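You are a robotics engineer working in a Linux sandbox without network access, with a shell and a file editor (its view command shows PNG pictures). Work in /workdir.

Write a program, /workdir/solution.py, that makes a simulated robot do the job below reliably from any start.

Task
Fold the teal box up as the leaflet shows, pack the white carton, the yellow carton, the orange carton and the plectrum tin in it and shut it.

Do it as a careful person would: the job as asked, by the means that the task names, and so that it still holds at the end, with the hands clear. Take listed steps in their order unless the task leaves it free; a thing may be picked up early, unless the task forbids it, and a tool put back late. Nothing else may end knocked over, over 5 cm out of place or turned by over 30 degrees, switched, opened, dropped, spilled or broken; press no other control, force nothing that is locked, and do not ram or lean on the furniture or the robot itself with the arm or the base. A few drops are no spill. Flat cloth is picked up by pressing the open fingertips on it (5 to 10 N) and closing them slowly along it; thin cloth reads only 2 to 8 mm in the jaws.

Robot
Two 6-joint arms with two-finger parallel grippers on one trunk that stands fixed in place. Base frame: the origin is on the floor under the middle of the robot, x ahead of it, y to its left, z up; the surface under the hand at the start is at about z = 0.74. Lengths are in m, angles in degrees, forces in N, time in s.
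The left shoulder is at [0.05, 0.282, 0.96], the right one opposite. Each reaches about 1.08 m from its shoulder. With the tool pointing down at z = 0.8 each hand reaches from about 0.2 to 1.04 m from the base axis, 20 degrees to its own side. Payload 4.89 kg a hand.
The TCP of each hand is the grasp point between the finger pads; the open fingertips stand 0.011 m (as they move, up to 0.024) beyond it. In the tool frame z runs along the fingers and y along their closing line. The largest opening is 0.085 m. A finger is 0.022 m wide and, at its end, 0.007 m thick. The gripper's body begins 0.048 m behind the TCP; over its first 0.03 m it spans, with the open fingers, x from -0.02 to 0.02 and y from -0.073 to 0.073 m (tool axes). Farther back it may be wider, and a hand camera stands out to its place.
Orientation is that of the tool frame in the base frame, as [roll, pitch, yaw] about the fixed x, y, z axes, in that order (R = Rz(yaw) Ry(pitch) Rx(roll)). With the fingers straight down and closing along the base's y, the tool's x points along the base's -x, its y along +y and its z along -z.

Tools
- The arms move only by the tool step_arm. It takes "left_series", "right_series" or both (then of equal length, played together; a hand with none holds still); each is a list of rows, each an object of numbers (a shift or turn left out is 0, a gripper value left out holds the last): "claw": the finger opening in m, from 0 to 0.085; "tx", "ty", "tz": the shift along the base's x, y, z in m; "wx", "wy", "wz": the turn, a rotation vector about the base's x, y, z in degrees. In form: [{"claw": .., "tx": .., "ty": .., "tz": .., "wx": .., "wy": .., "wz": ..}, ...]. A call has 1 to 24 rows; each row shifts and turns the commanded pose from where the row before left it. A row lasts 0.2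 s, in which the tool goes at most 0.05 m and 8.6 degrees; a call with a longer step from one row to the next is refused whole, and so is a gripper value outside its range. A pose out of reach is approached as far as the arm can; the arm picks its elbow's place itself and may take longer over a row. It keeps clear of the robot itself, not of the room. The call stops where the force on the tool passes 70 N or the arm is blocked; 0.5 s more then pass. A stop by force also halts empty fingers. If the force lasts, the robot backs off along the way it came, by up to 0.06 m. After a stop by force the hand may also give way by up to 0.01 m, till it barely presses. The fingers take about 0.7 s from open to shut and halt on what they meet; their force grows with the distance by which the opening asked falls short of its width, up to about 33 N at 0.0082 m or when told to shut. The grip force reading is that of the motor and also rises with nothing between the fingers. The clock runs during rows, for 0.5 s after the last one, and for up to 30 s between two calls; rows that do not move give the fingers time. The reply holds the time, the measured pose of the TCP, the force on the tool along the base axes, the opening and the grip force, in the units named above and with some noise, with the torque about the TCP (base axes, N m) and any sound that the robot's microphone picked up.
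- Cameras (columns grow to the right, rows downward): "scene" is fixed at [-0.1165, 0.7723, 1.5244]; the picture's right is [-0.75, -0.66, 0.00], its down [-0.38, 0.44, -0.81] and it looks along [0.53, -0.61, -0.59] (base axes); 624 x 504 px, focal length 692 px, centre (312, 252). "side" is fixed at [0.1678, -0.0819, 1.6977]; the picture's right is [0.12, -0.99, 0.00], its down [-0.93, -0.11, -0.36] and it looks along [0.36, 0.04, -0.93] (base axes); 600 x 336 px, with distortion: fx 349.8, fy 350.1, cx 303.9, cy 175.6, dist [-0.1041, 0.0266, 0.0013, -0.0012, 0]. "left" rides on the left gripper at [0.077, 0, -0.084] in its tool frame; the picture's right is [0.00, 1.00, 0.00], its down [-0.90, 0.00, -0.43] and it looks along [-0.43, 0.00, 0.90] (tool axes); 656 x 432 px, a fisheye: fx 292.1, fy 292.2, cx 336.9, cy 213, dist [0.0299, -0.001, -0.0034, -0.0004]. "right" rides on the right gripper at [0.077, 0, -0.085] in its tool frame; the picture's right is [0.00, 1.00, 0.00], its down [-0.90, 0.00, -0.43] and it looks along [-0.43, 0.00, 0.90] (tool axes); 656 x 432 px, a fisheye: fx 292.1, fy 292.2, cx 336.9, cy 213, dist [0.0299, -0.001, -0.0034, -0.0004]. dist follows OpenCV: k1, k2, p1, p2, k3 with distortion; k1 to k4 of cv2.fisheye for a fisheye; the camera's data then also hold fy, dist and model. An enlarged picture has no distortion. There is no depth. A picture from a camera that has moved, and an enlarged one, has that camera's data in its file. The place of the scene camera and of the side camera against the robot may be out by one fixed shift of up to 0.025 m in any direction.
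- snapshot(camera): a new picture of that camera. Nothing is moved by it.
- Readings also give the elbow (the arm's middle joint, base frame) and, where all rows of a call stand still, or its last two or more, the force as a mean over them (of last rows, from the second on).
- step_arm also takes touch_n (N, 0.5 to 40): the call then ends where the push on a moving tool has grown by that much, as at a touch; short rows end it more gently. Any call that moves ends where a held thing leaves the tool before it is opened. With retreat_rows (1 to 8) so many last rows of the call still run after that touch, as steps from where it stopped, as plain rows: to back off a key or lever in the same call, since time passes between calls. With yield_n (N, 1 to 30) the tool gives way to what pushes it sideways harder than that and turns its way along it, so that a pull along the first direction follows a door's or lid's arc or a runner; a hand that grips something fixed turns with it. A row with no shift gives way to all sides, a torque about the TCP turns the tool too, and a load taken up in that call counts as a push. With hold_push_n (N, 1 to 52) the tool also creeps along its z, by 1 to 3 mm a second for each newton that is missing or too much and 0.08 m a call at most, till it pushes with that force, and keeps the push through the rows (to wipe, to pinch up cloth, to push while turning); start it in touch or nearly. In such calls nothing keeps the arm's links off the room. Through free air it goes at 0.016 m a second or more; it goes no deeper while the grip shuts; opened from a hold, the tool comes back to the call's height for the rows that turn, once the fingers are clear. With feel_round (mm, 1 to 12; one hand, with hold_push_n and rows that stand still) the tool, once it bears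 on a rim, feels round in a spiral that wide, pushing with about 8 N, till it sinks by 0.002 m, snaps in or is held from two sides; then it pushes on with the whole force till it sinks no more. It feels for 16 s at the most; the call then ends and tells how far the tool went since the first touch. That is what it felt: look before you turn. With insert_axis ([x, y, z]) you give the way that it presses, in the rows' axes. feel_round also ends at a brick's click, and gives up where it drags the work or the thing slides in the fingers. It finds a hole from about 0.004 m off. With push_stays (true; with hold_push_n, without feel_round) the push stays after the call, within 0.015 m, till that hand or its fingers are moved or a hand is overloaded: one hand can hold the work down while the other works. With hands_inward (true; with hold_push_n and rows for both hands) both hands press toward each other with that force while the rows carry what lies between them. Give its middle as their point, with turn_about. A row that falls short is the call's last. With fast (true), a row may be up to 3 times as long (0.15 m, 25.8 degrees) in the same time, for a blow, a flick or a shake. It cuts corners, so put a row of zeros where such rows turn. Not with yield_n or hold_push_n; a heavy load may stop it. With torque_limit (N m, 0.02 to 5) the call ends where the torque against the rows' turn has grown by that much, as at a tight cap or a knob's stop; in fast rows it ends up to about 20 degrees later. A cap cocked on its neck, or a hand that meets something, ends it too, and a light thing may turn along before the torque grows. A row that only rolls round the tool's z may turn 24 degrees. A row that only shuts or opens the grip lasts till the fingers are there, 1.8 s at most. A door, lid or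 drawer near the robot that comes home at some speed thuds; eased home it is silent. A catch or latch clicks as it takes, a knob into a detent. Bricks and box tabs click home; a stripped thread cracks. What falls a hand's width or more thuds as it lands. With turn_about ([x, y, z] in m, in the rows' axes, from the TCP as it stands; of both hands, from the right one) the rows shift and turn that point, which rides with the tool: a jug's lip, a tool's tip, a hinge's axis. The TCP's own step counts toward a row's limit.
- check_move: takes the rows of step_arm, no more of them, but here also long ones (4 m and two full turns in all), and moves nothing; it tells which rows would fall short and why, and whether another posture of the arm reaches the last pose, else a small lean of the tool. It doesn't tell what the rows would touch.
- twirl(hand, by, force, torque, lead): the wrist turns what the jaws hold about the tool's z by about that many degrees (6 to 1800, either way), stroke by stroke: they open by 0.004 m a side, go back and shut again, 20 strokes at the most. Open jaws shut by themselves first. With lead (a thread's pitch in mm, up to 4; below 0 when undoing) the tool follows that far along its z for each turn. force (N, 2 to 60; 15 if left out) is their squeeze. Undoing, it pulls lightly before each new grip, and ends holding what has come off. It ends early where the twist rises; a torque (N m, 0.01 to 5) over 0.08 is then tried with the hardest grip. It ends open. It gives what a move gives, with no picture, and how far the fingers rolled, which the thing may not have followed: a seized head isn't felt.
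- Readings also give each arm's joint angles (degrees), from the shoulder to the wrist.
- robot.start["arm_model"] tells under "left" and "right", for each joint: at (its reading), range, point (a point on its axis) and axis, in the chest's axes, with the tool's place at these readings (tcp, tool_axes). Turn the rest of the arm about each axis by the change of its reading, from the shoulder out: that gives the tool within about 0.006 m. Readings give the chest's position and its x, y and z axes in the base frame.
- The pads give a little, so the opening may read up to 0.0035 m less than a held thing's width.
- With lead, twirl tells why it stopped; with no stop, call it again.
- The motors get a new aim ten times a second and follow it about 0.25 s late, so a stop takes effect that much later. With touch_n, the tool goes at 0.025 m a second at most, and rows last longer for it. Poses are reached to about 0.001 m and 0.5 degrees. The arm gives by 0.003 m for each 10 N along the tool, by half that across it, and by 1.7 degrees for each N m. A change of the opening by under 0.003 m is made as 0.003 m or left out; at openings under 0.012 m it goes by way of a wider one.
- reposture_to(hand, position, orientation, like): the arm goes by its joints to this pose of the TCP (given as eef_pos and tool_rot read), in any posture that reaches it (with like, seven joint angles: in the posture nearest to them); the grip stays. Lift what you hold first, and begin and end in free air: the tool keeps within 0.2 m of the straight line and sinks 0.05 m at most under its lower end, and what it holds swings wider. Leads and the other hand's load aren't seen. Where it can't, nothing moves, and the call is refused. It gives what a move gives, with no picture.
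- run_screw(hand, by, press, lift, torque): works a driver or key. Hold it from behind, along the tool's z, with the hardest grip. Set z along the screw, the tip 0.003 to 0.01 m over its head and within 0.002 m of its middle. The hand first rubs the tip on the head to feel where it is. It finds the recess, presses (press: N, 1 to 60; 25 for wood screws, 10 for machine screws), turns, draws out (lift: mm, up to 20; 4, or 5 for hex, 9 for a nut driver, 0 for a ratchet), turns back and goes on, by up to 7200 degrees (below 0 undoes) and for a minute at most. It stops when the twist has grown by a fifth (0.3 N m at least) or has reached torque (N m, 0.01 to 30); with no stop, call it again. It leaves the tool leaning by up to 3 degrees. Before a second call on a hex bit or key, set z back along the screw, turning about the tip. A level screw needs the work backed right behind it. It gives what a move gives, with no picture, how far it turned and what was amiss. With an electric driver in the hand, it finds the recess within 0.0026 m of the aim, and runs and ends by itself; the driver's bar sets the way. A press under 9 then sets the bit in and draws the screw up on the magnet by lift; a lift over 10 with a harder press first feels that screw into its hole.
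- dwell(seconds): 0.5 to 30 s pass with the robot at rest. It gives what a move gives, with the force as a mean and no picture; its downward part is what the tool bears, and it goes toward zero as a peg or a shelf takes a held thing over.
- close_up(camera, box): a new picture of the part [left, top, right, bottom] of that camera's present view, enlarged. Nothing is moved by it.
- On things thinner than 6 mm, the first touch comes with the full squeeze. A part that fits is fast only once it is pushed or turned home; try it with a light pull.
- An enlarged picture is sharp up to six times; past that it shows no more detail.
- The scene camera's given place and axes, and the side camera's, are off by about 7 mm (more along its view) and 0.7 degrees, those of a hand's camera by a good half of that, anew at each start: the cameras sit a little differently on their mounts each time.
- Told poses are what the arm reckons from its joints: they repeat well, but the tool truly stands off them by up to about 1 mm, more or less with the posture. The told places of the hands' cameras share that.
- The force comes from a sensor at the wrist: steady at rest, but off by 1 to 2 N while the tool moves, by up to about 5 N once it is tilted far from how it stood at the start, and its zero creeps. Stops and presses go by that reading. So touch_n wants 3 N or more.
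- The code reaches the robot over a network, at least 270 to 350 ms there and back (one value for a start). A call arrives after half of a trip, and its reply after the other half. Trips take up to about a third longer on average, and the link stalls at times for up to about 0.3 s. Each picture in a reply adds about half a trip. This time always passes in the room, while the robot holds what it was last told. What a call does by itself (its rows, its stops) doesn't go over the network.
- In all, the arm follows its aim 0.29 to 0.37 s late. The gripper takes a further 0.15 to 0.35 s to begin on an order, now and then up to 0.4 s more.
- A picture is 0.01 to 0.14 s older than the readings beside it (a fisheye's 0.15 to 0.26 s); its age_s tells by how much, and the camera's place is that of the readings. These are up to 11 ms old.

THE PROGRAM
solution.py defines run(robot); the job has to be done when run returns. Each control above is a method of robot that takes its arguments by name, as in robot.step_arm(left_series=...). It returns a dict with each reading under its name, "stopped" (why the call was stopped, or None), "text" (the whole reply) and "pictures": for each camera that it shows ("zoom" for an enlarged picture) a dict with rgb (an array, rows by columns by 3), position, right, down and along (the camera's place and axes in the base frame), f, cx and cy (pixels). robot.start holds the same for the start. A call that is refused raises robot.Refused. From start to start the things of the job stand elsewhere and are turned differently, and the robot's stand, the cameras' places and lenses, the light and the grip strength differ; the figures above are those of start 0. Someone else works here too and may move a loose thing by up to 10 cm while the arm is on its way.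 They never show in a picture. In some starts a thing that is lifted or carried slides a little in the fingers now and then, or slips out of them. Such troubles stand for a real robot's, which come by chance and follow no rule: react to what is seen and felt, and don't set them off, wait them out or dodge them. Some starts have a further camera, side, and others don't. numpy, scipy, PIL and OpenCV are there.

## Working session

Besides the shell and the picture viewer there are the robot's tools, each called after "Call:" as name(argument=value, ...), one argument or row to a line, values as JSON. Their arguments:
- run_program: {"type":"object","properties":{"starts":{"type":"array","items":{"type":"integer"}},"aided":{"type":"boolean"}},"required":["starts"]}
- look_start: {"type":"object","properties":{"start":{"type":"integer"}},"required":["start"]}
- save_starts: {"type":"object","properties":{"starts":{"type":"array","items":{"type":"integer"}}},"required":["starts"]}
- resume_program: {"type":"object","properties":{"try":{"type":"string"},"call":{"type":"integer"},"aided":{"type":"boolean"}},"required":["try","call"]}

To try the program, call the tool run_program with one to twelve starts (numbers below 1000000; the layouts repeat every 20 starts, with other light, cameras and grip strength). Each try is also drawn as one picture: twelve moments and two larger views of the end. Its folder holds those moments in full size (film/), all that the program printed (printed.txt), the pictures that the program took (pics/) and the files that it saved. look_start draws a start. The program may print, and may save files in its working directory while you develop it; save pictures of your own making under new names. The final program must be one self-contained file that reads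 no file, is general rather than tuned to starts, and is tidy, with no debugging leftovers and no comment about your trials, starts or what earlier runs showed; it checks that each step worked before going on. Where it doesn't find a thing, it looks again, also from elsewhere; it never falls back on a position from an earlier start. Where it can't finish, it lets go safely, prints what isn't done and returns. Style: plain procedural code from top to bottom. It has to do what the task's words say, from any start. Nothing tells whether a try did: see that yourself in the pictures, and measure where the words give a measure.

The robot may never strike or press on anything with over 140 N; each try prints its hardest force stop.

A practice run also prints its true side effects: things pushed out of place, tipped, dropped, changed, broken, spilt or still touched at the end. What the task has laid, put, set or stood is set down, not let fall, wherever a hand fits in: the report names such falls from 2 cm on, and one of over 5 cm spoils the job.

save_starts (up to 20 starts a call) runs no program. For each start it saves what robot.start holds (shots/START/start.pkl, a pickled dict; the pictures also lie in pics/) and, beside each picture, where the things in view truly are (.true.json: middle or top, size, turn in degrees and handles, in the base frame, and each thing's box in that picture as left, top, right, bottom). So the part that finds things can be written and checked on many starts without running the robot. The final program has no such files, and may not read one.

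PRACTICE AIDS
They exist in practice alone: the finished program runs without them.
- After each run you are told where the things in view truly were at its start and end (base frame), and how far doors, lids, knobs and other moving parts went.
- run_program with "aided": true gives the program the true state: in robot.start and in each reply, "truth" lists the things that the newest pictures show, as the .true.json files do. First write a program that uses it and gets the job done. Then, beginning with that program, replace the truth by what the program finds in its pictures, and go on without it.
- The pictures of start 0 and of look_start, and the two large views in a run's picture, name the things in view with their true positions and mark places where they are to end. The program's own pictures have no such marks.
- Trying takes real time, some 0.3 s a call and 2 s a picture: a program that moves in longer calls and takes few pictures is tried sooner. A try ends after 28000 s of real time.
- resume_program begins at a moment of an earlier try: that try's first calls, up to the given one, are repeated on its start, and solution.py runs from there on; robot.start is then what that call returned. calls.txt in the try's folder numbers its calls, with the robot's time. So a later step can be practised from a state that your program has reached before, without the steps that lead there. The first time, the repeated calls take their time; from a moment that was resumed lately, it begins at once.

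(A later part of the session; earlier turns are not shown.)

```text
truly, at the start (base frame, m): teal box middle [0.499, -0.093, 0.742], turned 179.0 degrees; white carton middle [0.475, 0.219, 0.75], turned -84.0 degrees; teal box inside top [0.499, -0.095, 0.743], turned 179.0 degrees; yellow carton middle [0.599, 0.226, 0.75], turned 169.0 degrees; orange carton middle [0.632, -0.393, 0.75], turned -110.0 degrees; plectrum tin middle [0.544, -0.368, 0.748], turned -138.0 degrees; teal box left lid wing middle [0.598, -0.257, 0.742], turned to 0.0 degrees (shut 90.0, open 0.0); teal box lid flap middle [0.493, -0.323, 0.741], turned to 0.0 degrees (shut 90.0, open 0.0); teal box lid middle [0.495, -0.251, 0.742], turned to -0.0 degrees (shut 90.0, open 0.0); teal box left back ear middle [0.611, -0.177, 0.742], turned to 0.0 degrees (shut 90.0, open 0.0); teal box back wall middle [0.497, -0.175, 0.742], turned to 0.0 degrees (shut 90.0, open 0.0); teal box inner wall middle [0.502, 0.04, 0.742], turned to 0.0 degrees (shut 90.0, open 0.0); teal box left side middle [0.613, -0.096, 0.742], turned to -0.0 degrees (shut 90.0, open 0.0); teal box right lid wing middle [0.391, -0.251, 0.742], turned to 0.0 degrees (shut 90.0, open 0.0); teal box wall top middle [0.502, 0.015, 0.742], turned to 0.0 degrees (shut 90.0, open 0.0); teal box left front ear middle [0.615, -0.012, 0.742], turned to -0.0 degrees (shut 90.0, open 0.0)
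truly, at the end (base frame, m): teal box middle [0.499, -0.093, 0.742], turned 179.0 degrees; white carton middle [0.475, 0.219, 0.75], turned -84.0 degrees; teal box inside top [0.499, -0.095, 0.743], turned 179.0 degrees; yellow carton middle [0.599, 0.226, 0.75], turned 169.0 degrees; orange carton middle [0.632, -0.393, 0.75], turned -110.0 degrees; plectrum tin middle [0.544, -0.368, 0.748], turned -138.0 degrees; teal box lid flap middle [0.493, -0.323, 0.741], turned to 0.0 degrees (shut 90.0, open 0.0); teal box left lid wing middle [0.598, -0.257, 0.742], turned to 0.0 degrees (shut 90.0, open 0.0); teal box lid middle [0.495, -0.251, 0.742], turned to -0.0 degrees (shut 90.0, open 0.0); teal box right lid wing middle [0.391, -0.251, 0.742], turned to 0.0 degrees (shut 90.0, open 0.0); teal box back wall middle [0.497, -0.175, 0.742], turned to 0.0 degrees (shut 90.0, open 0.0); teal box left back ear middle [0.611, -0.177, 0.742], turned to 0.0 degrees (shut 90.0, open 0.0); teal box inner wall middle [0.502, 0.04, 0.742], turned to 0.0 degrees (shut 90.0, open 0.0); teal box wall top middle [0.502, 0.015, 0.742], turned to 0.0 degrees (shut 90.0, open 0.0); teal box left front ear middle [0.615, -0.012, 0.742], turned to -0.0 degrees (shut 90.0, open 0.0); teal box right back ear middle [0.383, -0.171, 0.742], turned to 0.0 degrees (shut 90.0, open 0.0)
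truly, parts that move: teal box left lid wing turns from 90 (shut) to 0 (open) degrees: 0 at the start, 0 to 0 on the way, 0 at the end; teal box lid flap turns from 90 (shut) to 0 (open) degrees: 0 at the start, 0 to 0 on the way, 0 at the end; teal box lid turns from 90 (shut) to 0 (open) degrees: -0 at the start, -0 to -0 on the way, -0 at the end; teal box left back ear turns from 90 (shut) to 0 (open) degrees: 0 at the start, 0 to 0 on the way, 0 at the end; teal box back wall turns from 90 (shut) to 0 (open) degrees: 0 at the start, 0 to 0 on the way, 0 at the end; teal box inner wall turns from 90 (shut) to 0 (open) degrees: 0 at the start, 0 to 0 on the way, 0 at the end; teal box left side turns from 90 (shut) to 0 (open) degrees: -0 at the start, -0 to -0 on the way, -0 at the end; teal box right lid wing turns from 90 (shut) to 0 (open) degrees: 0 at the start, 0 to 0 on the way, 0 at the end

start 29: the program ran to its end; ended at 33 s after 26 calls; force stops 0; side effects: none; picture: runs/037_start29/film.png
truly, at the start (base frame, m): teal box middle [0.431, -0.026, 0.741], turned -85.0 degrees; white carton middle [0.368, 0.28, 0.75], turned 137.0 degrees; teal box inside top [0.432, -0.026, 0.743], turned -85.0 degrees; yellow carton middle [0.538, 0.244, 0.75], turned 40.0 degrees; orange carton middle [0.467, -0.221, 0.75], turned -105.0 degrees; plectrum tin middle [0.362, -0.277, 0.748], turned 58.0 degrees; teal box right back ear middle [0.52, -0.133, 0.741], turned to 0.0 degrees (shut 90.0, open 0.0); teal box right side middle [0.44, -0.14, 0.741], turned to 0.0 degrees (shut 90.0, open 0.0); teal box right lid wing middle [0.599, -0.117, 0.741], turned to 0.0 degrees (shut 90.0, open 0.0); teal box left lid wing middle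 [0.583, 0.09, 0.741], turned to 0.0 degrees (shut 90.0, open 0.0); teal box right front ear middle [0.356, -0.147, 0.741], turned to -0.0 degrees (shut 90.0, open 0.0); teal box left back ear middle [0.502, 0.094, 0.741], turned to 0.0 degrees (shut 90.0, open 0.0); teal box back wall middle [0.512, -0.02, 0.741], turned to -0.0 degrees (shut 90.0, open 0.0); teal box lid middle [0.588, -0.014, 0.741], turned to -0.0 degrees (shut 90.0, open 0.0); teal box front wall middle [0.349, -0.033, 0.741], turned to -0.0 degrees (shut 90.0, open 0.0); teal box lid flap middle [0.66, -0.008, 0.741], turned to 0.0 degrees (shut 90.0, open 0.0)
truly, at the end (base frame, m): teal box middle [0.431, -0.026, 0.741], turned -85.0 degrees; white carton middle [0.368, 0.28, 0.75], turned 137.0 degrees; teal box inside top [0.432, -0.026, 0.743], turned -85.0 degrees; yellow carton middle [0.538, 0.244, 0.75], turned 40.0 degrees; orange carton middle [0.467, -0.221, 0.75], turned -105.0 degrees; plectrum tin middle [0.362, -0.277, 0.748], turned 58.0 degrees; teal box right front ear middle [0.356, -0.147, 0.741], turned to -0.0 degrees (shut 90.0, open 0.0); teal box left back ear middle [0.502, 0.094, 0.741], turned to 0.0 degrees (shut 90.0, open 0.0); teal box right side middle [0.44, -0.14, 0.741], turned to 0.0 degrees (shut 90.0, open 0.0); teal box left lid wing middle [0.583, 0.09, 0.741], turned to 0.0 degrees (shut 90.0, open 0.0); teal box left side middle [0.421, 0.088, 0.741], turned to 0.0 degrees (shut 90.0, open 0.0); teal box right back ear middle [0.52, -0.133, 0.741], turned to 0.0 degrees (shut 90.0, open 0.0); teal box front wall middle [0.349, -0.033, 0.741], turned to -0.0 degrees (shut 90.0, open 0.0); teal box wall top middle [0.323, -0.035, 0.741], turned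 to -0.0 degrees (shut 90.0, open 0.0); teal box inner wall middle [0.298, -0.037, 0.741], turned to 0.0 degrees (shut 90.0, open 0.0); teal box left front ear middle [0.337, 0.081, 0.741], turned to -0.0 degrees (shut 90.0, open 0.0)
truly, parts that move: teal box right back ear turns from 90 (shut) to 0 (open) degrees: 0 at the start, 0 to 0 on the way, 0 at the end; teal box right side turns from 90 (shut) to 0 (open) degrees: 0 at the start, 0 to 0 on the way, 0 at the end; teal box right lid wing turns from 90 (shut) to 0 (open) degrees: 0 at the start, 0 to 0 on the way, 0 at the end; teal box left lid wing turns from 90 (shut) to 0 (open) degrees: 0 at the start, 0 to 0 on the way, 0 at the end; teal box right front ear turns from 90 (shut) to 0 (open) degrees: -0 at the start, -0 to -0 on the way, -0 at the end; teal box left back ear turns from 90 (shut) to 0 (open) degrees: 0 at the start, 0 to 0 on the way, 0 at the end; teal box back wall turns from 90 (shut) to 0 (open) degrees: -0 at the start, -0 to -0 on the way, -0 at the end; teal box lid turns from 90 (shut) to 0 (open) degrees: -0 at the start, -0 to -0 on the way, -0 at the end

start 31: the program ran to its end; ended at 33 s after 26 calls; force stops 0; side effects: none; picture: runs/037_start31/film.png
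truly, at the start (base frame, m): teal box middle [0.59, 0.023, 0.741], turned -54.0 degrees; white carton middle [0.564, 0.238, 0.75], turned 145.0 degrees; teal box inside top [0.591, 0.024, 0.743], turned -54.0 degrees; yellow carton middle [0.679, 0.261, 0.75], turned 135.0 degrees; orange carton middle [0.673, -0.271, 0.75], turned 64.0 degrees; plectrum tin middle [0.589, -0.25, 0.748], turned 166.0 degrees; teal box right front ear middle [0.589, -0.119, 0.741], turned to -0.0 degrees (shut 90.0, open 0.0); teal box inner wall middle [0.482, -0.056, 0.741], turned to 0.0 degrees (shut 90.0, open 0.0); teal box wall top middle [0.503, -0.041, 0.741], turned to -0.0 degrees (shut 90.0, open 0.0); teal box front wall middle [0.524, -0.026, 0.741], turned to -0.0 degrees (shut 90.0, open 0.0); teal box right side middle [0.657, -0.07, 0.741], turned to 0.0 degrees (shut 90.0, open 0.0); teal box left lid wing middle [0.66, 0.201, 0.741], turned to 0.0 degrees (shut 90.0, open 0.0); teal box left back ear middle [0.589, 0.162, 0.741], turned to 0.0 degrees (shut 90.0, open 0.0); teal box right back ear middle [0.723, -0.022, 0.741], turned to 0.0 degrees (shut 90.0, open 0.0); teal box left front ear middle [0.455, 0.065, 0.741], turned to -0.0 degrees (shut 90.0, open 0.0); teal box left side middle [0.523, 0.115, 0.741], turned to 0.0 degrees (shut 90.0, open 0.0)
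truly, at the end (base frame, m): teal box middle [0.59, 0.023, 0.741], turned -54.0 degrees; white carton middle [0.564, 0.238, 0.75], turned 145.0 degrees; teal box inside top [0.591, 0.024, 0.743], turned -54.0 degrees; yellow carton middle [0.679, 0.261, 0.75], turned 135.0 degrees; orange carton middle [0.673, -0.271, 0.75], turned 64.0 degrees; plectrum tin middle [0.589, -0.25, 0.748], turned 166.0 degrees; teal box left lid wing middle [0.66, 0.201, 0.741], turned to 0.0 degrees (shut 90.0, open 0.0); teal box right front ear middle [0.589, -0.119, 0.741], turned to -0.0 degrees (shut 90.0, open 0.0); teal box left back ear middle [0.589, 0.162, 0.741], turned to 0.0 degrees (shut 90.0, open 0.0); teal box lid flap middle [0.776, 0.158, 0.741], turned to 0.0 degrees (shut 90.0, open 0.0); teal box lid middle [0.718, 0.116, 0.741], turned to -0.0 degrees (shut 90.0, open 0.0); teal box back wall middle [0.656, 0.071, 0.741], turned to -0.0 degrees (shut 90.0, open 0.0); teal box right side middle [0.657, -0.07, 0.741], turned to 0.0 degrees (shut 90.0, open 0.0); teal box left side middle [0.523, 0.115, 0.741], turned to 0.0 degrees (shut 90.0, open 0.0); teal box inner wall middle [0.482, -0.056, 0.741], turned to 0.0 degrees (shut 90.0, open 0.0); teal box wall top middle [0.503, -0.041, 0.741], turned to -0.0 degrees (shut 90.0, open 0.0)
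truly, parts that move: teal box right front ear turns from 90 (shut) to 0 (open) degrees: -0 at the start, -0 to -0 on the way, -0 at the end; teal box inner wall turns from 90 (shut) to 0 (open) degrees: 0 at the start, 0 to 0 on the way, 0 at the end; teal box wall top turns from 90 (shut) to 0 (open) degrees: -0 at the start, -0 to -0 on the way, -0 at the end; teal box front wall turns from 90 (shut) to 0 (open) degrees: -0 at the start, -0 to -0 on the way, -0 at the end; teal box right side turns from 90 (shut) to 0 (open) degrees: 0 at the start, 0 to 0 on the way, 0 at the end; teal box left lid wing turns from 90 (shut) to 0 (open) degrees: 0 at the start, 0 to 0 on the way, 0 at the end; teal box left back ear turns from 90 (shut) to 0 (open) degrees: 0 at the start, 0 to 0 on the way, 0 at the end; teal box right back ear turns from 90 (shut) to 0 (open) degrees: 0 at the start, 0 to 0 on the way, 0 at the end

start 32: the program ran to its end; ended at 32 s after 26 calls; force stops 0; side effects: none; picture: runs/037_start32/film.png
truly, at the start (base frame, m): teal box middle [0.5, 0.073, 0.741], turned 114.0 degrees; white carton middle [0.365, 0.378, 0.75], turned 8.0 degrees; teal box inside top [0.498, 0.073, 0.743], turned 114.0 degrees; yellow carton middle [0.54, 0.397, 0.75], turned -167.0 degrees; orange carton middle [0.517, -0.224, 0.75], turned -19.0 degrees; plectrum tin middle [0.39, -0.176, 0.748], turned -100.0 degrees; teal box left side middle [0.547, -0.031, 0.741], turned to 0.0 degrees (shut 90.0, open 0.0); teal box left front ear middle [0.624, 0.004, 0.741], turned to -0.0 degrees (shut 90.0, open 0.0); teal box left back ear middle [0.473, -0.064, 0.741], turned to 0.0 degrees (shut 90.0, open 0.0); teal box left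 lid wing middle [0.396, -0.087, 0.741], turned to 0.0 degrees (shut 90.0, open 0.0); teal box right front ear middle [0.529, 0.212, 0.741], turned to -0.0 degrees (shut 90.0, open 0.0); box folding leaflet middle [0.852, 0.072, 0.873], turned -88.0 degrees; teal box front wall middle [0.574, 0.107, 0.741], turned to -0.0 degrees (shut 90.0, open 0.0); teal box wall top middle [0.598, 0.118, 0.741], turned to -0.0 degrees (shut 90.0, open 0.0); teal box back wall middle [0.425, 0.04, 0.741], turned to -0.0 degrees (shut 90.0, open 0.0); teal box inner wall middle [0.621, 0.128, 0.741], turned to -0.0 degrees (shut 90.0, open 0.0)
truly, at the end (base frame, m): teal box middle [0.5, 0.073, 0.741], turned 114.0 degrees; white carton middle [0.374, 0.472, 0.75], turned 8.0 degrees; teal box inside top [0.498, 0.073, 0.743], turned 114.0 degrees; yellow carton middle [0.54, 0.397, 0.75], turned -167.0 degrees; orange carton middle [0.517, -0.224, 0.75], turned -19.0 degrees; plectrum tin middle [0.39, -0.176, 0.748], turned -100.0 degrees; teal box left lid wing middle [0.396, -0.087, 0.741], turned to 0.0 degrees (shut 90.0, open 0.0); teal box left back ear middle [0.473, -0.064, 0.741], turned to 0.0 degrees (shut 90.0, open 0.0); teal box lid flap middle [0.29, -0.022, 0.741], turned to 0.0 degrees (shut 90.0, open 0.0); teal box right front ear middle [0.529, 0.212, 0.741], turned to -0.0 degrees (shut 90.0, open 0.0); teal box lid middle [0.356, 0.008, 0.741], turned to -0.0 degrees (shut 90.0, open 0.0); teal box left side middle [0.547, -0.031, 0.741], turned to 0.0 degrees (shut 90.0, open 0.0); teal box back wall middle [0.425, 0.04, 0.741], turned to -0.0 degrees (shut 90.0, open 0.0); teal box right side middle [0.452, 0.177, 0.741], turned to 0.0 degrees (shut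 90.0, open 0.0); teal box inner wall middle [0.621, 0.128, 0.741], turned to -0.0 degrees (shut 90.0, open 0.0); teal box wall top middle [0.598, 0.118, 0.741], turned to -0.0 degrees (shut 90.0, open 0.0)
truly, parts that move: teal box left side turns from 90 (shut) to 0 (open) degrees: 0 at the start, 0 to 0 on the way, 0 at the end; teal box left front ear turns from 90 (shut) to 0 (open) degrees: -0 at the start, -0 to -0 on the way, -0 at the end; teal box left back ear turns from 90 (shut) to 0 (open) degrees: 0 at the start, 0 to 0 on the way, 0 at the end; teal box left lid wing turns from 90 (shut) to 0 (open) degrees: 0 at the start, 0 to 0 on the way, 0 at the end; teal box right front ear turns from 90 (shut) to 0 (open) degrees: -0 at the start, -0 to -0 on the way, -0 at the end; teal box front wall turns from 90 (shut) to 0 (open) degrees: -0 at the start, -0 to -0 on the way, -0 at the end; teal box wall top turns from 90 (shut) to 0 (open) degrees: -0 at the start, -0 to -0 on the way, -0 at the end; teal box back wall turns from 90 (shut) to 0 (open) degrees: -0 at the start, -0 to -0 on the way, -0 at the end

start 35: the program ran to its end; ended at 30 s after 26 calls; force stops 0; side effects: none; picture: runs/037_start35/film.png
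truly, at the start (base frame, m): teal box middle [0.546, 0.134, 0.741], turned -119.0 degrees; white carton middle [0.505, 0.448, 0.75], turned 158.0 degrees; teal box inside top [0.548, 0.134, 0.743], turned -119.0 degrees; yellow carton middle [0.652, 0.427, 0.75], turned 49.0 degrees; orange carton middle [0.637, -0.137, 0.75], turned -148.0 degrees; plectrum tin middle [0.503, -0.099, 0.748], turned -8.0 degrees; teal box right back ear middle [0.563, -0.004, 0.741], turned to 0.0 degrees (shut 90.0, open 0.0); teal box right lid wing middle [0.638, -0.033, 0.741], turned to 0.0 degrees (shut 90.0, open 0.0); teal box right side middle [0.492, 0.034, 0.741], turned to 0.0 degrees (shut 90.0, open 0.0); teal box left front ear middle [0.527, 0.275, 0.741], turned to -0.0 degrees (shut 90.0, open 0.0); teal box back wall middle [0.618, 0.095, 0.741], turned to -0.0 degrees (shut 90.0, open 0.0); teal box lid middle [0.685, 0.058, 0.741], turned to -0.0 degrees (shut 90.0, open 0.0); teal box right front ear middle [0.418, 0.075, 0.741], turned to -0.0 degrees (shut 90.0, open 0.0); teal box left side middle [0.601, 0.235, 0.741], turned to 0.0 degrees (shut 90.0, open 0.0); teal box lid flap middle [0.748, 0.024, 0.741], turned to 0.0 degrees (shut 90.0, open 0.0); teal box left back ear middle [0.672, 0.195, 0.741], turned to 0.0 degrees (shut 90.0, open 0.0)
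truly, at the end (base frame, m): teal box middle [0.546, 0.134, 0.741], turned -119.0 degrees; white carton middle [0.505, 0.448, 0.75], turned 158.0 degrees; teal box inside top [0.548, 0.134, 0.743], turned -119.0 degrees; yellow carton middle [0.652, 0.427, 0.75], turned 49.0 degrees; orange carton middle [0.637, -0.137, 0.75], turned -148.0 degrees; plectrum tin middle [0.503, -0.099, 0.748], turned -8.0 degrees; teal box right back ear middle [0.563, -0.004, 0.741], turned to 0.0 degrees (shut 90.0, open 0.0); teal box right side middle [0.492, 0.034, 0.741], turned to 0.0 degrees (shut 90.0, open 0.0); teal box right lid wing middle [0.638, -0.033, 0.741], turned to 0.0 degrees (shut 90.0, open 0.0); teal box right front ear middle [0.418, 0.075, 0.741], turned to -0.0 degrees (shut 90.0, open 0.0); teal box left front ear middle [0.527, 0.275, 0.741], turned to -0.0 degrees (shut 90.0, open 0.0); teal box left side middle [0.601, 0.235, 0.741], turned to 0.0 degrees (shut 90.0, open 0.0); teal box back wall middle [0.618, 0.095, 0.741], turned to -0.0 degrees (shut 90.0, open 0.0); teal box left back ear middle [0.672, 0.195, 0.741], turned to 0.0 degrees (shut 90.0, open 0.0); teal box lid middle [0.685, 0.058, 0.741], turned to -0.0 degrees (shut 90.0, open 0.0); teal box lid flap middle [0.748, 0.024, 0.741], turned to 0.0 degrees (shut 90.0, open 0.0)
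truly, parts that move: teal box right back ear turns from 90 (shut) to 0 (open) degrees: 0 at the start, 0 to 0 on the way, 0 at the end; teal box right lid wing turns from 90 (shut) to 0 (open) degrees: 0 at the start, 0 to 0 on the way, 0 at the end; teal box right side turns from 90 (shut) to 0 (open) degrees: 0 at the start, 0 to 0 on the way, 0 at the end; teal box left front ear turns from 90 (shut) to 0 (open) degrees: -0 at the start, -0 to -0 on the way, -0 at the end; teal box back wall turns from 90 (shut) to 0 (open) degrees: -0 at the start, -0 to -0 on the way, -0 at the end; teal box lid turns from 90 (shut) to 0 (open) degrees: -0 at the start, -0 to -0 on the way, -0 at the end; teal box right front ear turns from 90 (shut) to 0 (open) degrees: -0 at the start, -0 to -0 on the way, -0 at the end; teal box left side turns from 90 (shut) to 0 (open) degrees: 0 at the start, 0 to 0 on the way, 0 at the end

start 38: the program ran to its end; ended at 35 s after 26 calls; force stops 0; side effects: none; picture: runs/037_start38/film.png
truly, at the start (base frame, m): teal box middle [0.41, -0.011, 0.741], turned -66.0 degrees; white carton middle [0.386, 0.19, 0.75], turned 88.0 degrees; teal box inside top [0.412, -0.01, 0.743], turned -66.0 degrees; yellow carton middle [0.556, 0.218, 0.75], turned 155.0 degrees; orange carton middle [0.548, -0.316, 0.75], turned 107.0 degrees; plectrum tin middle [0.444, -0.282, 0.748], turned -13.0 degrees; teal box left lid wing middle [0.516, 0.149, 0.741], turned to 0.0 degrees (shut 90.0, open 0.0); teal box left back ear middle [0.438, 0.126, 0.741], turned to 0.0 degrees (shut 90.0, open 0.0); teal box lid middle [0.555, 0.053, 0.741], turned to -0.0 degrees (shut 90.0, open 0.0); teal box lid flap middle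 [0.621, 0.082, 0.741], turned to 0.0 degrees (shut 90.0, open 0.0); teal box back wall middle [0.485, 0.022, 0.741], turned to -0.0 degrees (shut 90.0, open 0.0); teal box left side middle [0.364, 0.094, 0.741], turned to 0.0 degrees (shut 90.0, open 0.0); teal box right lid wing middle [0.599, -0.041, 0.741], turned to 0.0 degrees (shut 90.0, open 0.0); teal box right back ear middle [0.53, -0.082, 0.741], turned to 0.0 degrees (shut 90.0, open 0.0); box folding leaflet middle [0.829, 0.0, 0.873], turned -92.0 degrees; teal box left front ear middle [0.287, 0.059, 0.741], turned to -0.0 degrees (shut 90.0, open 0.0)
truly, at the end (base frame, m): teal box middle [0.41, -0.011, 0.741], turned -66.0 degrees; white carton middle [0.386, 0.19, 0.75], turned 88.0 degrees; teal box inside top [0.412, -0.01, 0.743], turned -66.0 degrees; yellow carton middle [0.556, 0.218, 0.75], turned 155.0 degrees; orange carton middle [0.548, -0.316, 0.75], turned 107.0 degrees; plectrum tin middle [0.444, -0.282, 0.748], turned -13.0 degrees; teal box left lid wing middle [0.516, 0.149, 0.741], turned to 0.0 degrees (shut 90.0, open 0.0); teal box right front ear middle [0.379, -0.149, 0.741], turned to -0.0 degrees (shut 90.0, open 0.0); teal box left back ear middle [0.438, 0.126, 0.741], turned to 0.0 degrees (shut 90.0, open 0.0); teal box lid flap middle [0.621, 0.082, 0.741], turned to 0.0 degrees (shut 90.0, open 0.0); teal box lid middle [0.555, 0.053, 0.741], turned to -0.0 degrees (shut 90.0, open 0.0); teal box right side middle [0.456, -0.115, 0.741], turned to 0.0 degrees (shut 90.0, open 0.0); teal box back wall middle [0.485, 0.022, 0.741], turned to -0.0 degrees (shut 90.0, open 0.0); teal box right back ear middle [0.53, -0.082, 0.741], turned to 0.0 degrees (shut 90.0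, open 0.0); teal box left side middle [0.364, 0.094, 0.741], turned to 0.0 degrees (shut 90.0, open 0.0); teal box front wall middle [0.335, -0.044, 0.741], turned to -0.0 degrees (shut 90.0, open 0.0)
truly, parts that move: teal box left lid wing turns from 90 (shut) to 0 (open) degrees: 0 at the start, 0 to 0 on the way, 0 at the end; teal box left back ear turns from 90 (shut) to 0 (open) degrees: 0 at the start, 0 to 0 on the way, 0 at the end; teal box lid turns from 90 (shut) to 0 (open) degrees: -0 at the start, -0 to -0 on the way, -0 at the end; teal box lid flap turns from 90 (shut) to 0 (open) degrees: 0 at the start, 0 to 0 on the way, 0 at the end; teal box back wall turns from 90 (shut) to 0 (open) degrees: -0 at the start, -0 to -0 on the way, -0 at the end; teal box left side turns from 90 (shut) to 0 (open) degrees: 0 at the start, 0 to 0 on the way, 0 at the end; teal box right lid wing turns from 90 (shut) to 0 (open) degrees: 0 at the start, 0 to 0 on the way, 0 at the end; teal box right back ear turns from 90 (shut) to 0 (open) degrees: 0 at the start, 0 to 0 on the way, 0 at the end
```

```bash
cd /workdir; ls; ls dev runs | head -100; cat dev/core.py
```

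```text
dev
pics
runs
shots
solution.py
start0
dev:
core.py
dbg.py
dry.py
e1.py
e2.py
e3.py
fold.py
last.sh
lay.py
lib0.py
mk.sh
mont.py
util.py

runs:
002_start0
003_start0
004_start14
005_start14
006_start14
007_start14
008_start14
009_start14
010_start14
011_start14
012_start14
013_start14
014_start14
015_start14
016_start14
017_start14
018_start14
019_start14
020_start14
021_start14
022_start14
023_start14
024_start14
025_start14
026_start14
027_start14
028_start14
029_start14
030_start14
031_start14
032_start14
033_start14
034_start14
035_start14
036_start14
037_start20
037_start21
037_start22
037_start23
037_start24
037_start25
037_start27
037_start29
037_start31
037_start32
037_start35
037_start38
import re
import numpy as np
import cv2
from scipy.spatial.transform import Rotation as Rot

HANDS = ("left", "right")
S = {"holding": set()}


class Trouble(Exception):
    pass


def cosd(a):
    return np.cos(np.radians(a))


def sind(a):
    return np.sin(np.radians(a))


def heading(a):
    return np.array([cosd(a), sind(a), 0.0])


UP = np.array([0.0, 0.0, 1.0])


def other(hand):
    return "left" if hand == "right" else "right"


def side_of(hand):
    return 1 if hand == "right" else -1


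def measured(hand):
    r = S["reply"]
    return 1000 * np.array(r[hand + "_eef_pos"]), Rot.from_euler("xyz", r[hand + "_tool_rot"], degrees=True)


def force(hand):
    r = S["reply"]
    return np.array(r.get(hand + "_mean force", r[hand + "_ft_force"]), float)


def reach(opening):
    return np.sqrt(57.15 ** 2 - (opening / 2 - 5.2) ** 2) - 32.9


def world(p):
    return S["origin"] + Rot.from_euler("z", S["yaw"], degrees=True).apply(p)


def attitude(camera, lean=0.0, toward=0.0, sideways=0.0):
    x = heading(camera)
    upright = Rot.from_matrix(np.column_stack([x, np.cross(-UP, x), -UP]))
    return Rot.from_rotvec(lean * heading(toward + 90), degrees=True) * Rot.from_rotvec([0, sideways, 0], degrees=True) * upright


def tip(p, att, opening=0.0, finger=0):
    """Waypoint with the inner corner of a fingertip (finger = +-1), or their middle (0), at p in the box frame."""
    R = Rot.from_euler("z", S["yaw"], degrees=True) * att
    return world(p) - R.apply([0, finger * opening / 2, reach(opening)]), R, opening


def move(paths, step=40.0, turn=8.0, still=0, **options):
    poses = {h: [] for h in paths}
    for i in range(len(next(iter(paths.values())))):
        last = {h: (poses[h] or [S["aim"][h]])[-1] for h in paths}
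        n = 1
        for h in paths:
            p, R = paths[h][i][:2]
            pace = paths[h][i][3] if len(paths[h][i]) > 3 else step
            n = max(n, np.linalg.norm(p - last[h][0]) / pace, np.degrees((R * last[h][1].inv()).magnitude()) / turn)
        n = int(np.ceil(n - 1e-6))
        for h in paths:
            (p, R, opening), (p0, R0, _) = paths[h][i][:3], last[h]
            poses[h] += [(p0 + (p - p0) * k / n, Rot.from_rotvec((R * R0.inv()).as_rotvec() * k / n) * R0, opening) for k in range(1, n + 1)]
    for h in paths:
        poses[h] += poses[h][-1:] * still
    done, total = 0, len(next(iter(poses.values())))
    while done < total:
        series = {}
        for h in paths:
            series[h + "_series"] = []
            for p, R, opening in poses[h][done:done + 24]:
                p0, R0, opening0 = S["aim"][h]
                row = dict(zip(("tx", "ty", "tz", "wx", "wy", "wz"), np.r_[(p - p0) / 1000, (R * R0.inv()).as_rotvec(degrees=True)].tolist()))
                if opening != opening0:
                    row["claw"] = float(opening) / 1000
                series[h + "_series"].append(row)
                S["aim"][h] = (p, R, opening)
        reply = S["reply"] = S["robot"].step_arm(**series, **options)
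        stop = reply["stopped"] or ("out of reach" if "out of reach" in reply["text"] else None)
        if stop:
            row = re.search(r"row (\d+)", stop)
            done = min(total, done + (int(row.group(1)) if row else 1)) - 1
            for h in paths:
                S["aim"][h] = measured(h) + (poses[h][done][2],)
            log_call(paths, options)
            if "left the tool" not in stop or options.get("carrying"):
                return stop
            near = min(range(max(0, done - 6), done + 1), key=lambda i: sum(np.linalg.norm(poses[h][i][0] - S["aim"][h][0]) for h in paths))
            done = near + 1
        else:
            done += 24
    for h in S["holding"] & set(paths):
        S["holding"].remove(h)
        S["aim"][h] = (measured(h)[0] + 0.4 * UP,) + S["aim"][h][1:]
    log_call(paths, options)
    return None


def go(hand, *points, **options):
    return move({hand: list(points)}, **options)


def paced(step, points):
    return [p + (step,) for p in points]


def shifted(hand, d):
    p, R, opening = S["aim"][hand]
    return p + np.array(d, float), R, opening


def hold(hand, x, y, against=None, camera=None, lean=15, push=30):
    out = 90 - 90 * side_of(hand)
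    att = attitude(out if camera is None else camera, lean, out)
    axis = -UP - [0.15, 0, 0] + (0 if against is None else 0.15 * heading(against + S["yaw"]))
    z = 3 + 9 * sind(lean)
    if hand in S["holding"]:
        go(hand, rise(hand, 75))
    go(hand, rise(hand, 75), tip([x, y, 75], att), tip([x, y, z + 12], att), *paced(5, [tip([x, y, z + 1], att)]))
    go(hand, S["aim"][hand], still=4, hold_push_n=push, push_stays=True, insert_axis=axis.tolist())
    S["aim"][hand] = shifted(hand, 0.45 * push * axis)
    S["holding"].add(hand)
    mark()


def rise(hand, height):
    p, R, opening = S["aim"][hand]
    low = (p + R.apply([0, 0, reach(opening)]))[2] - S["origin"][2]
    return shifted(hand, [0, 0, max(0.0, height - low)])
```

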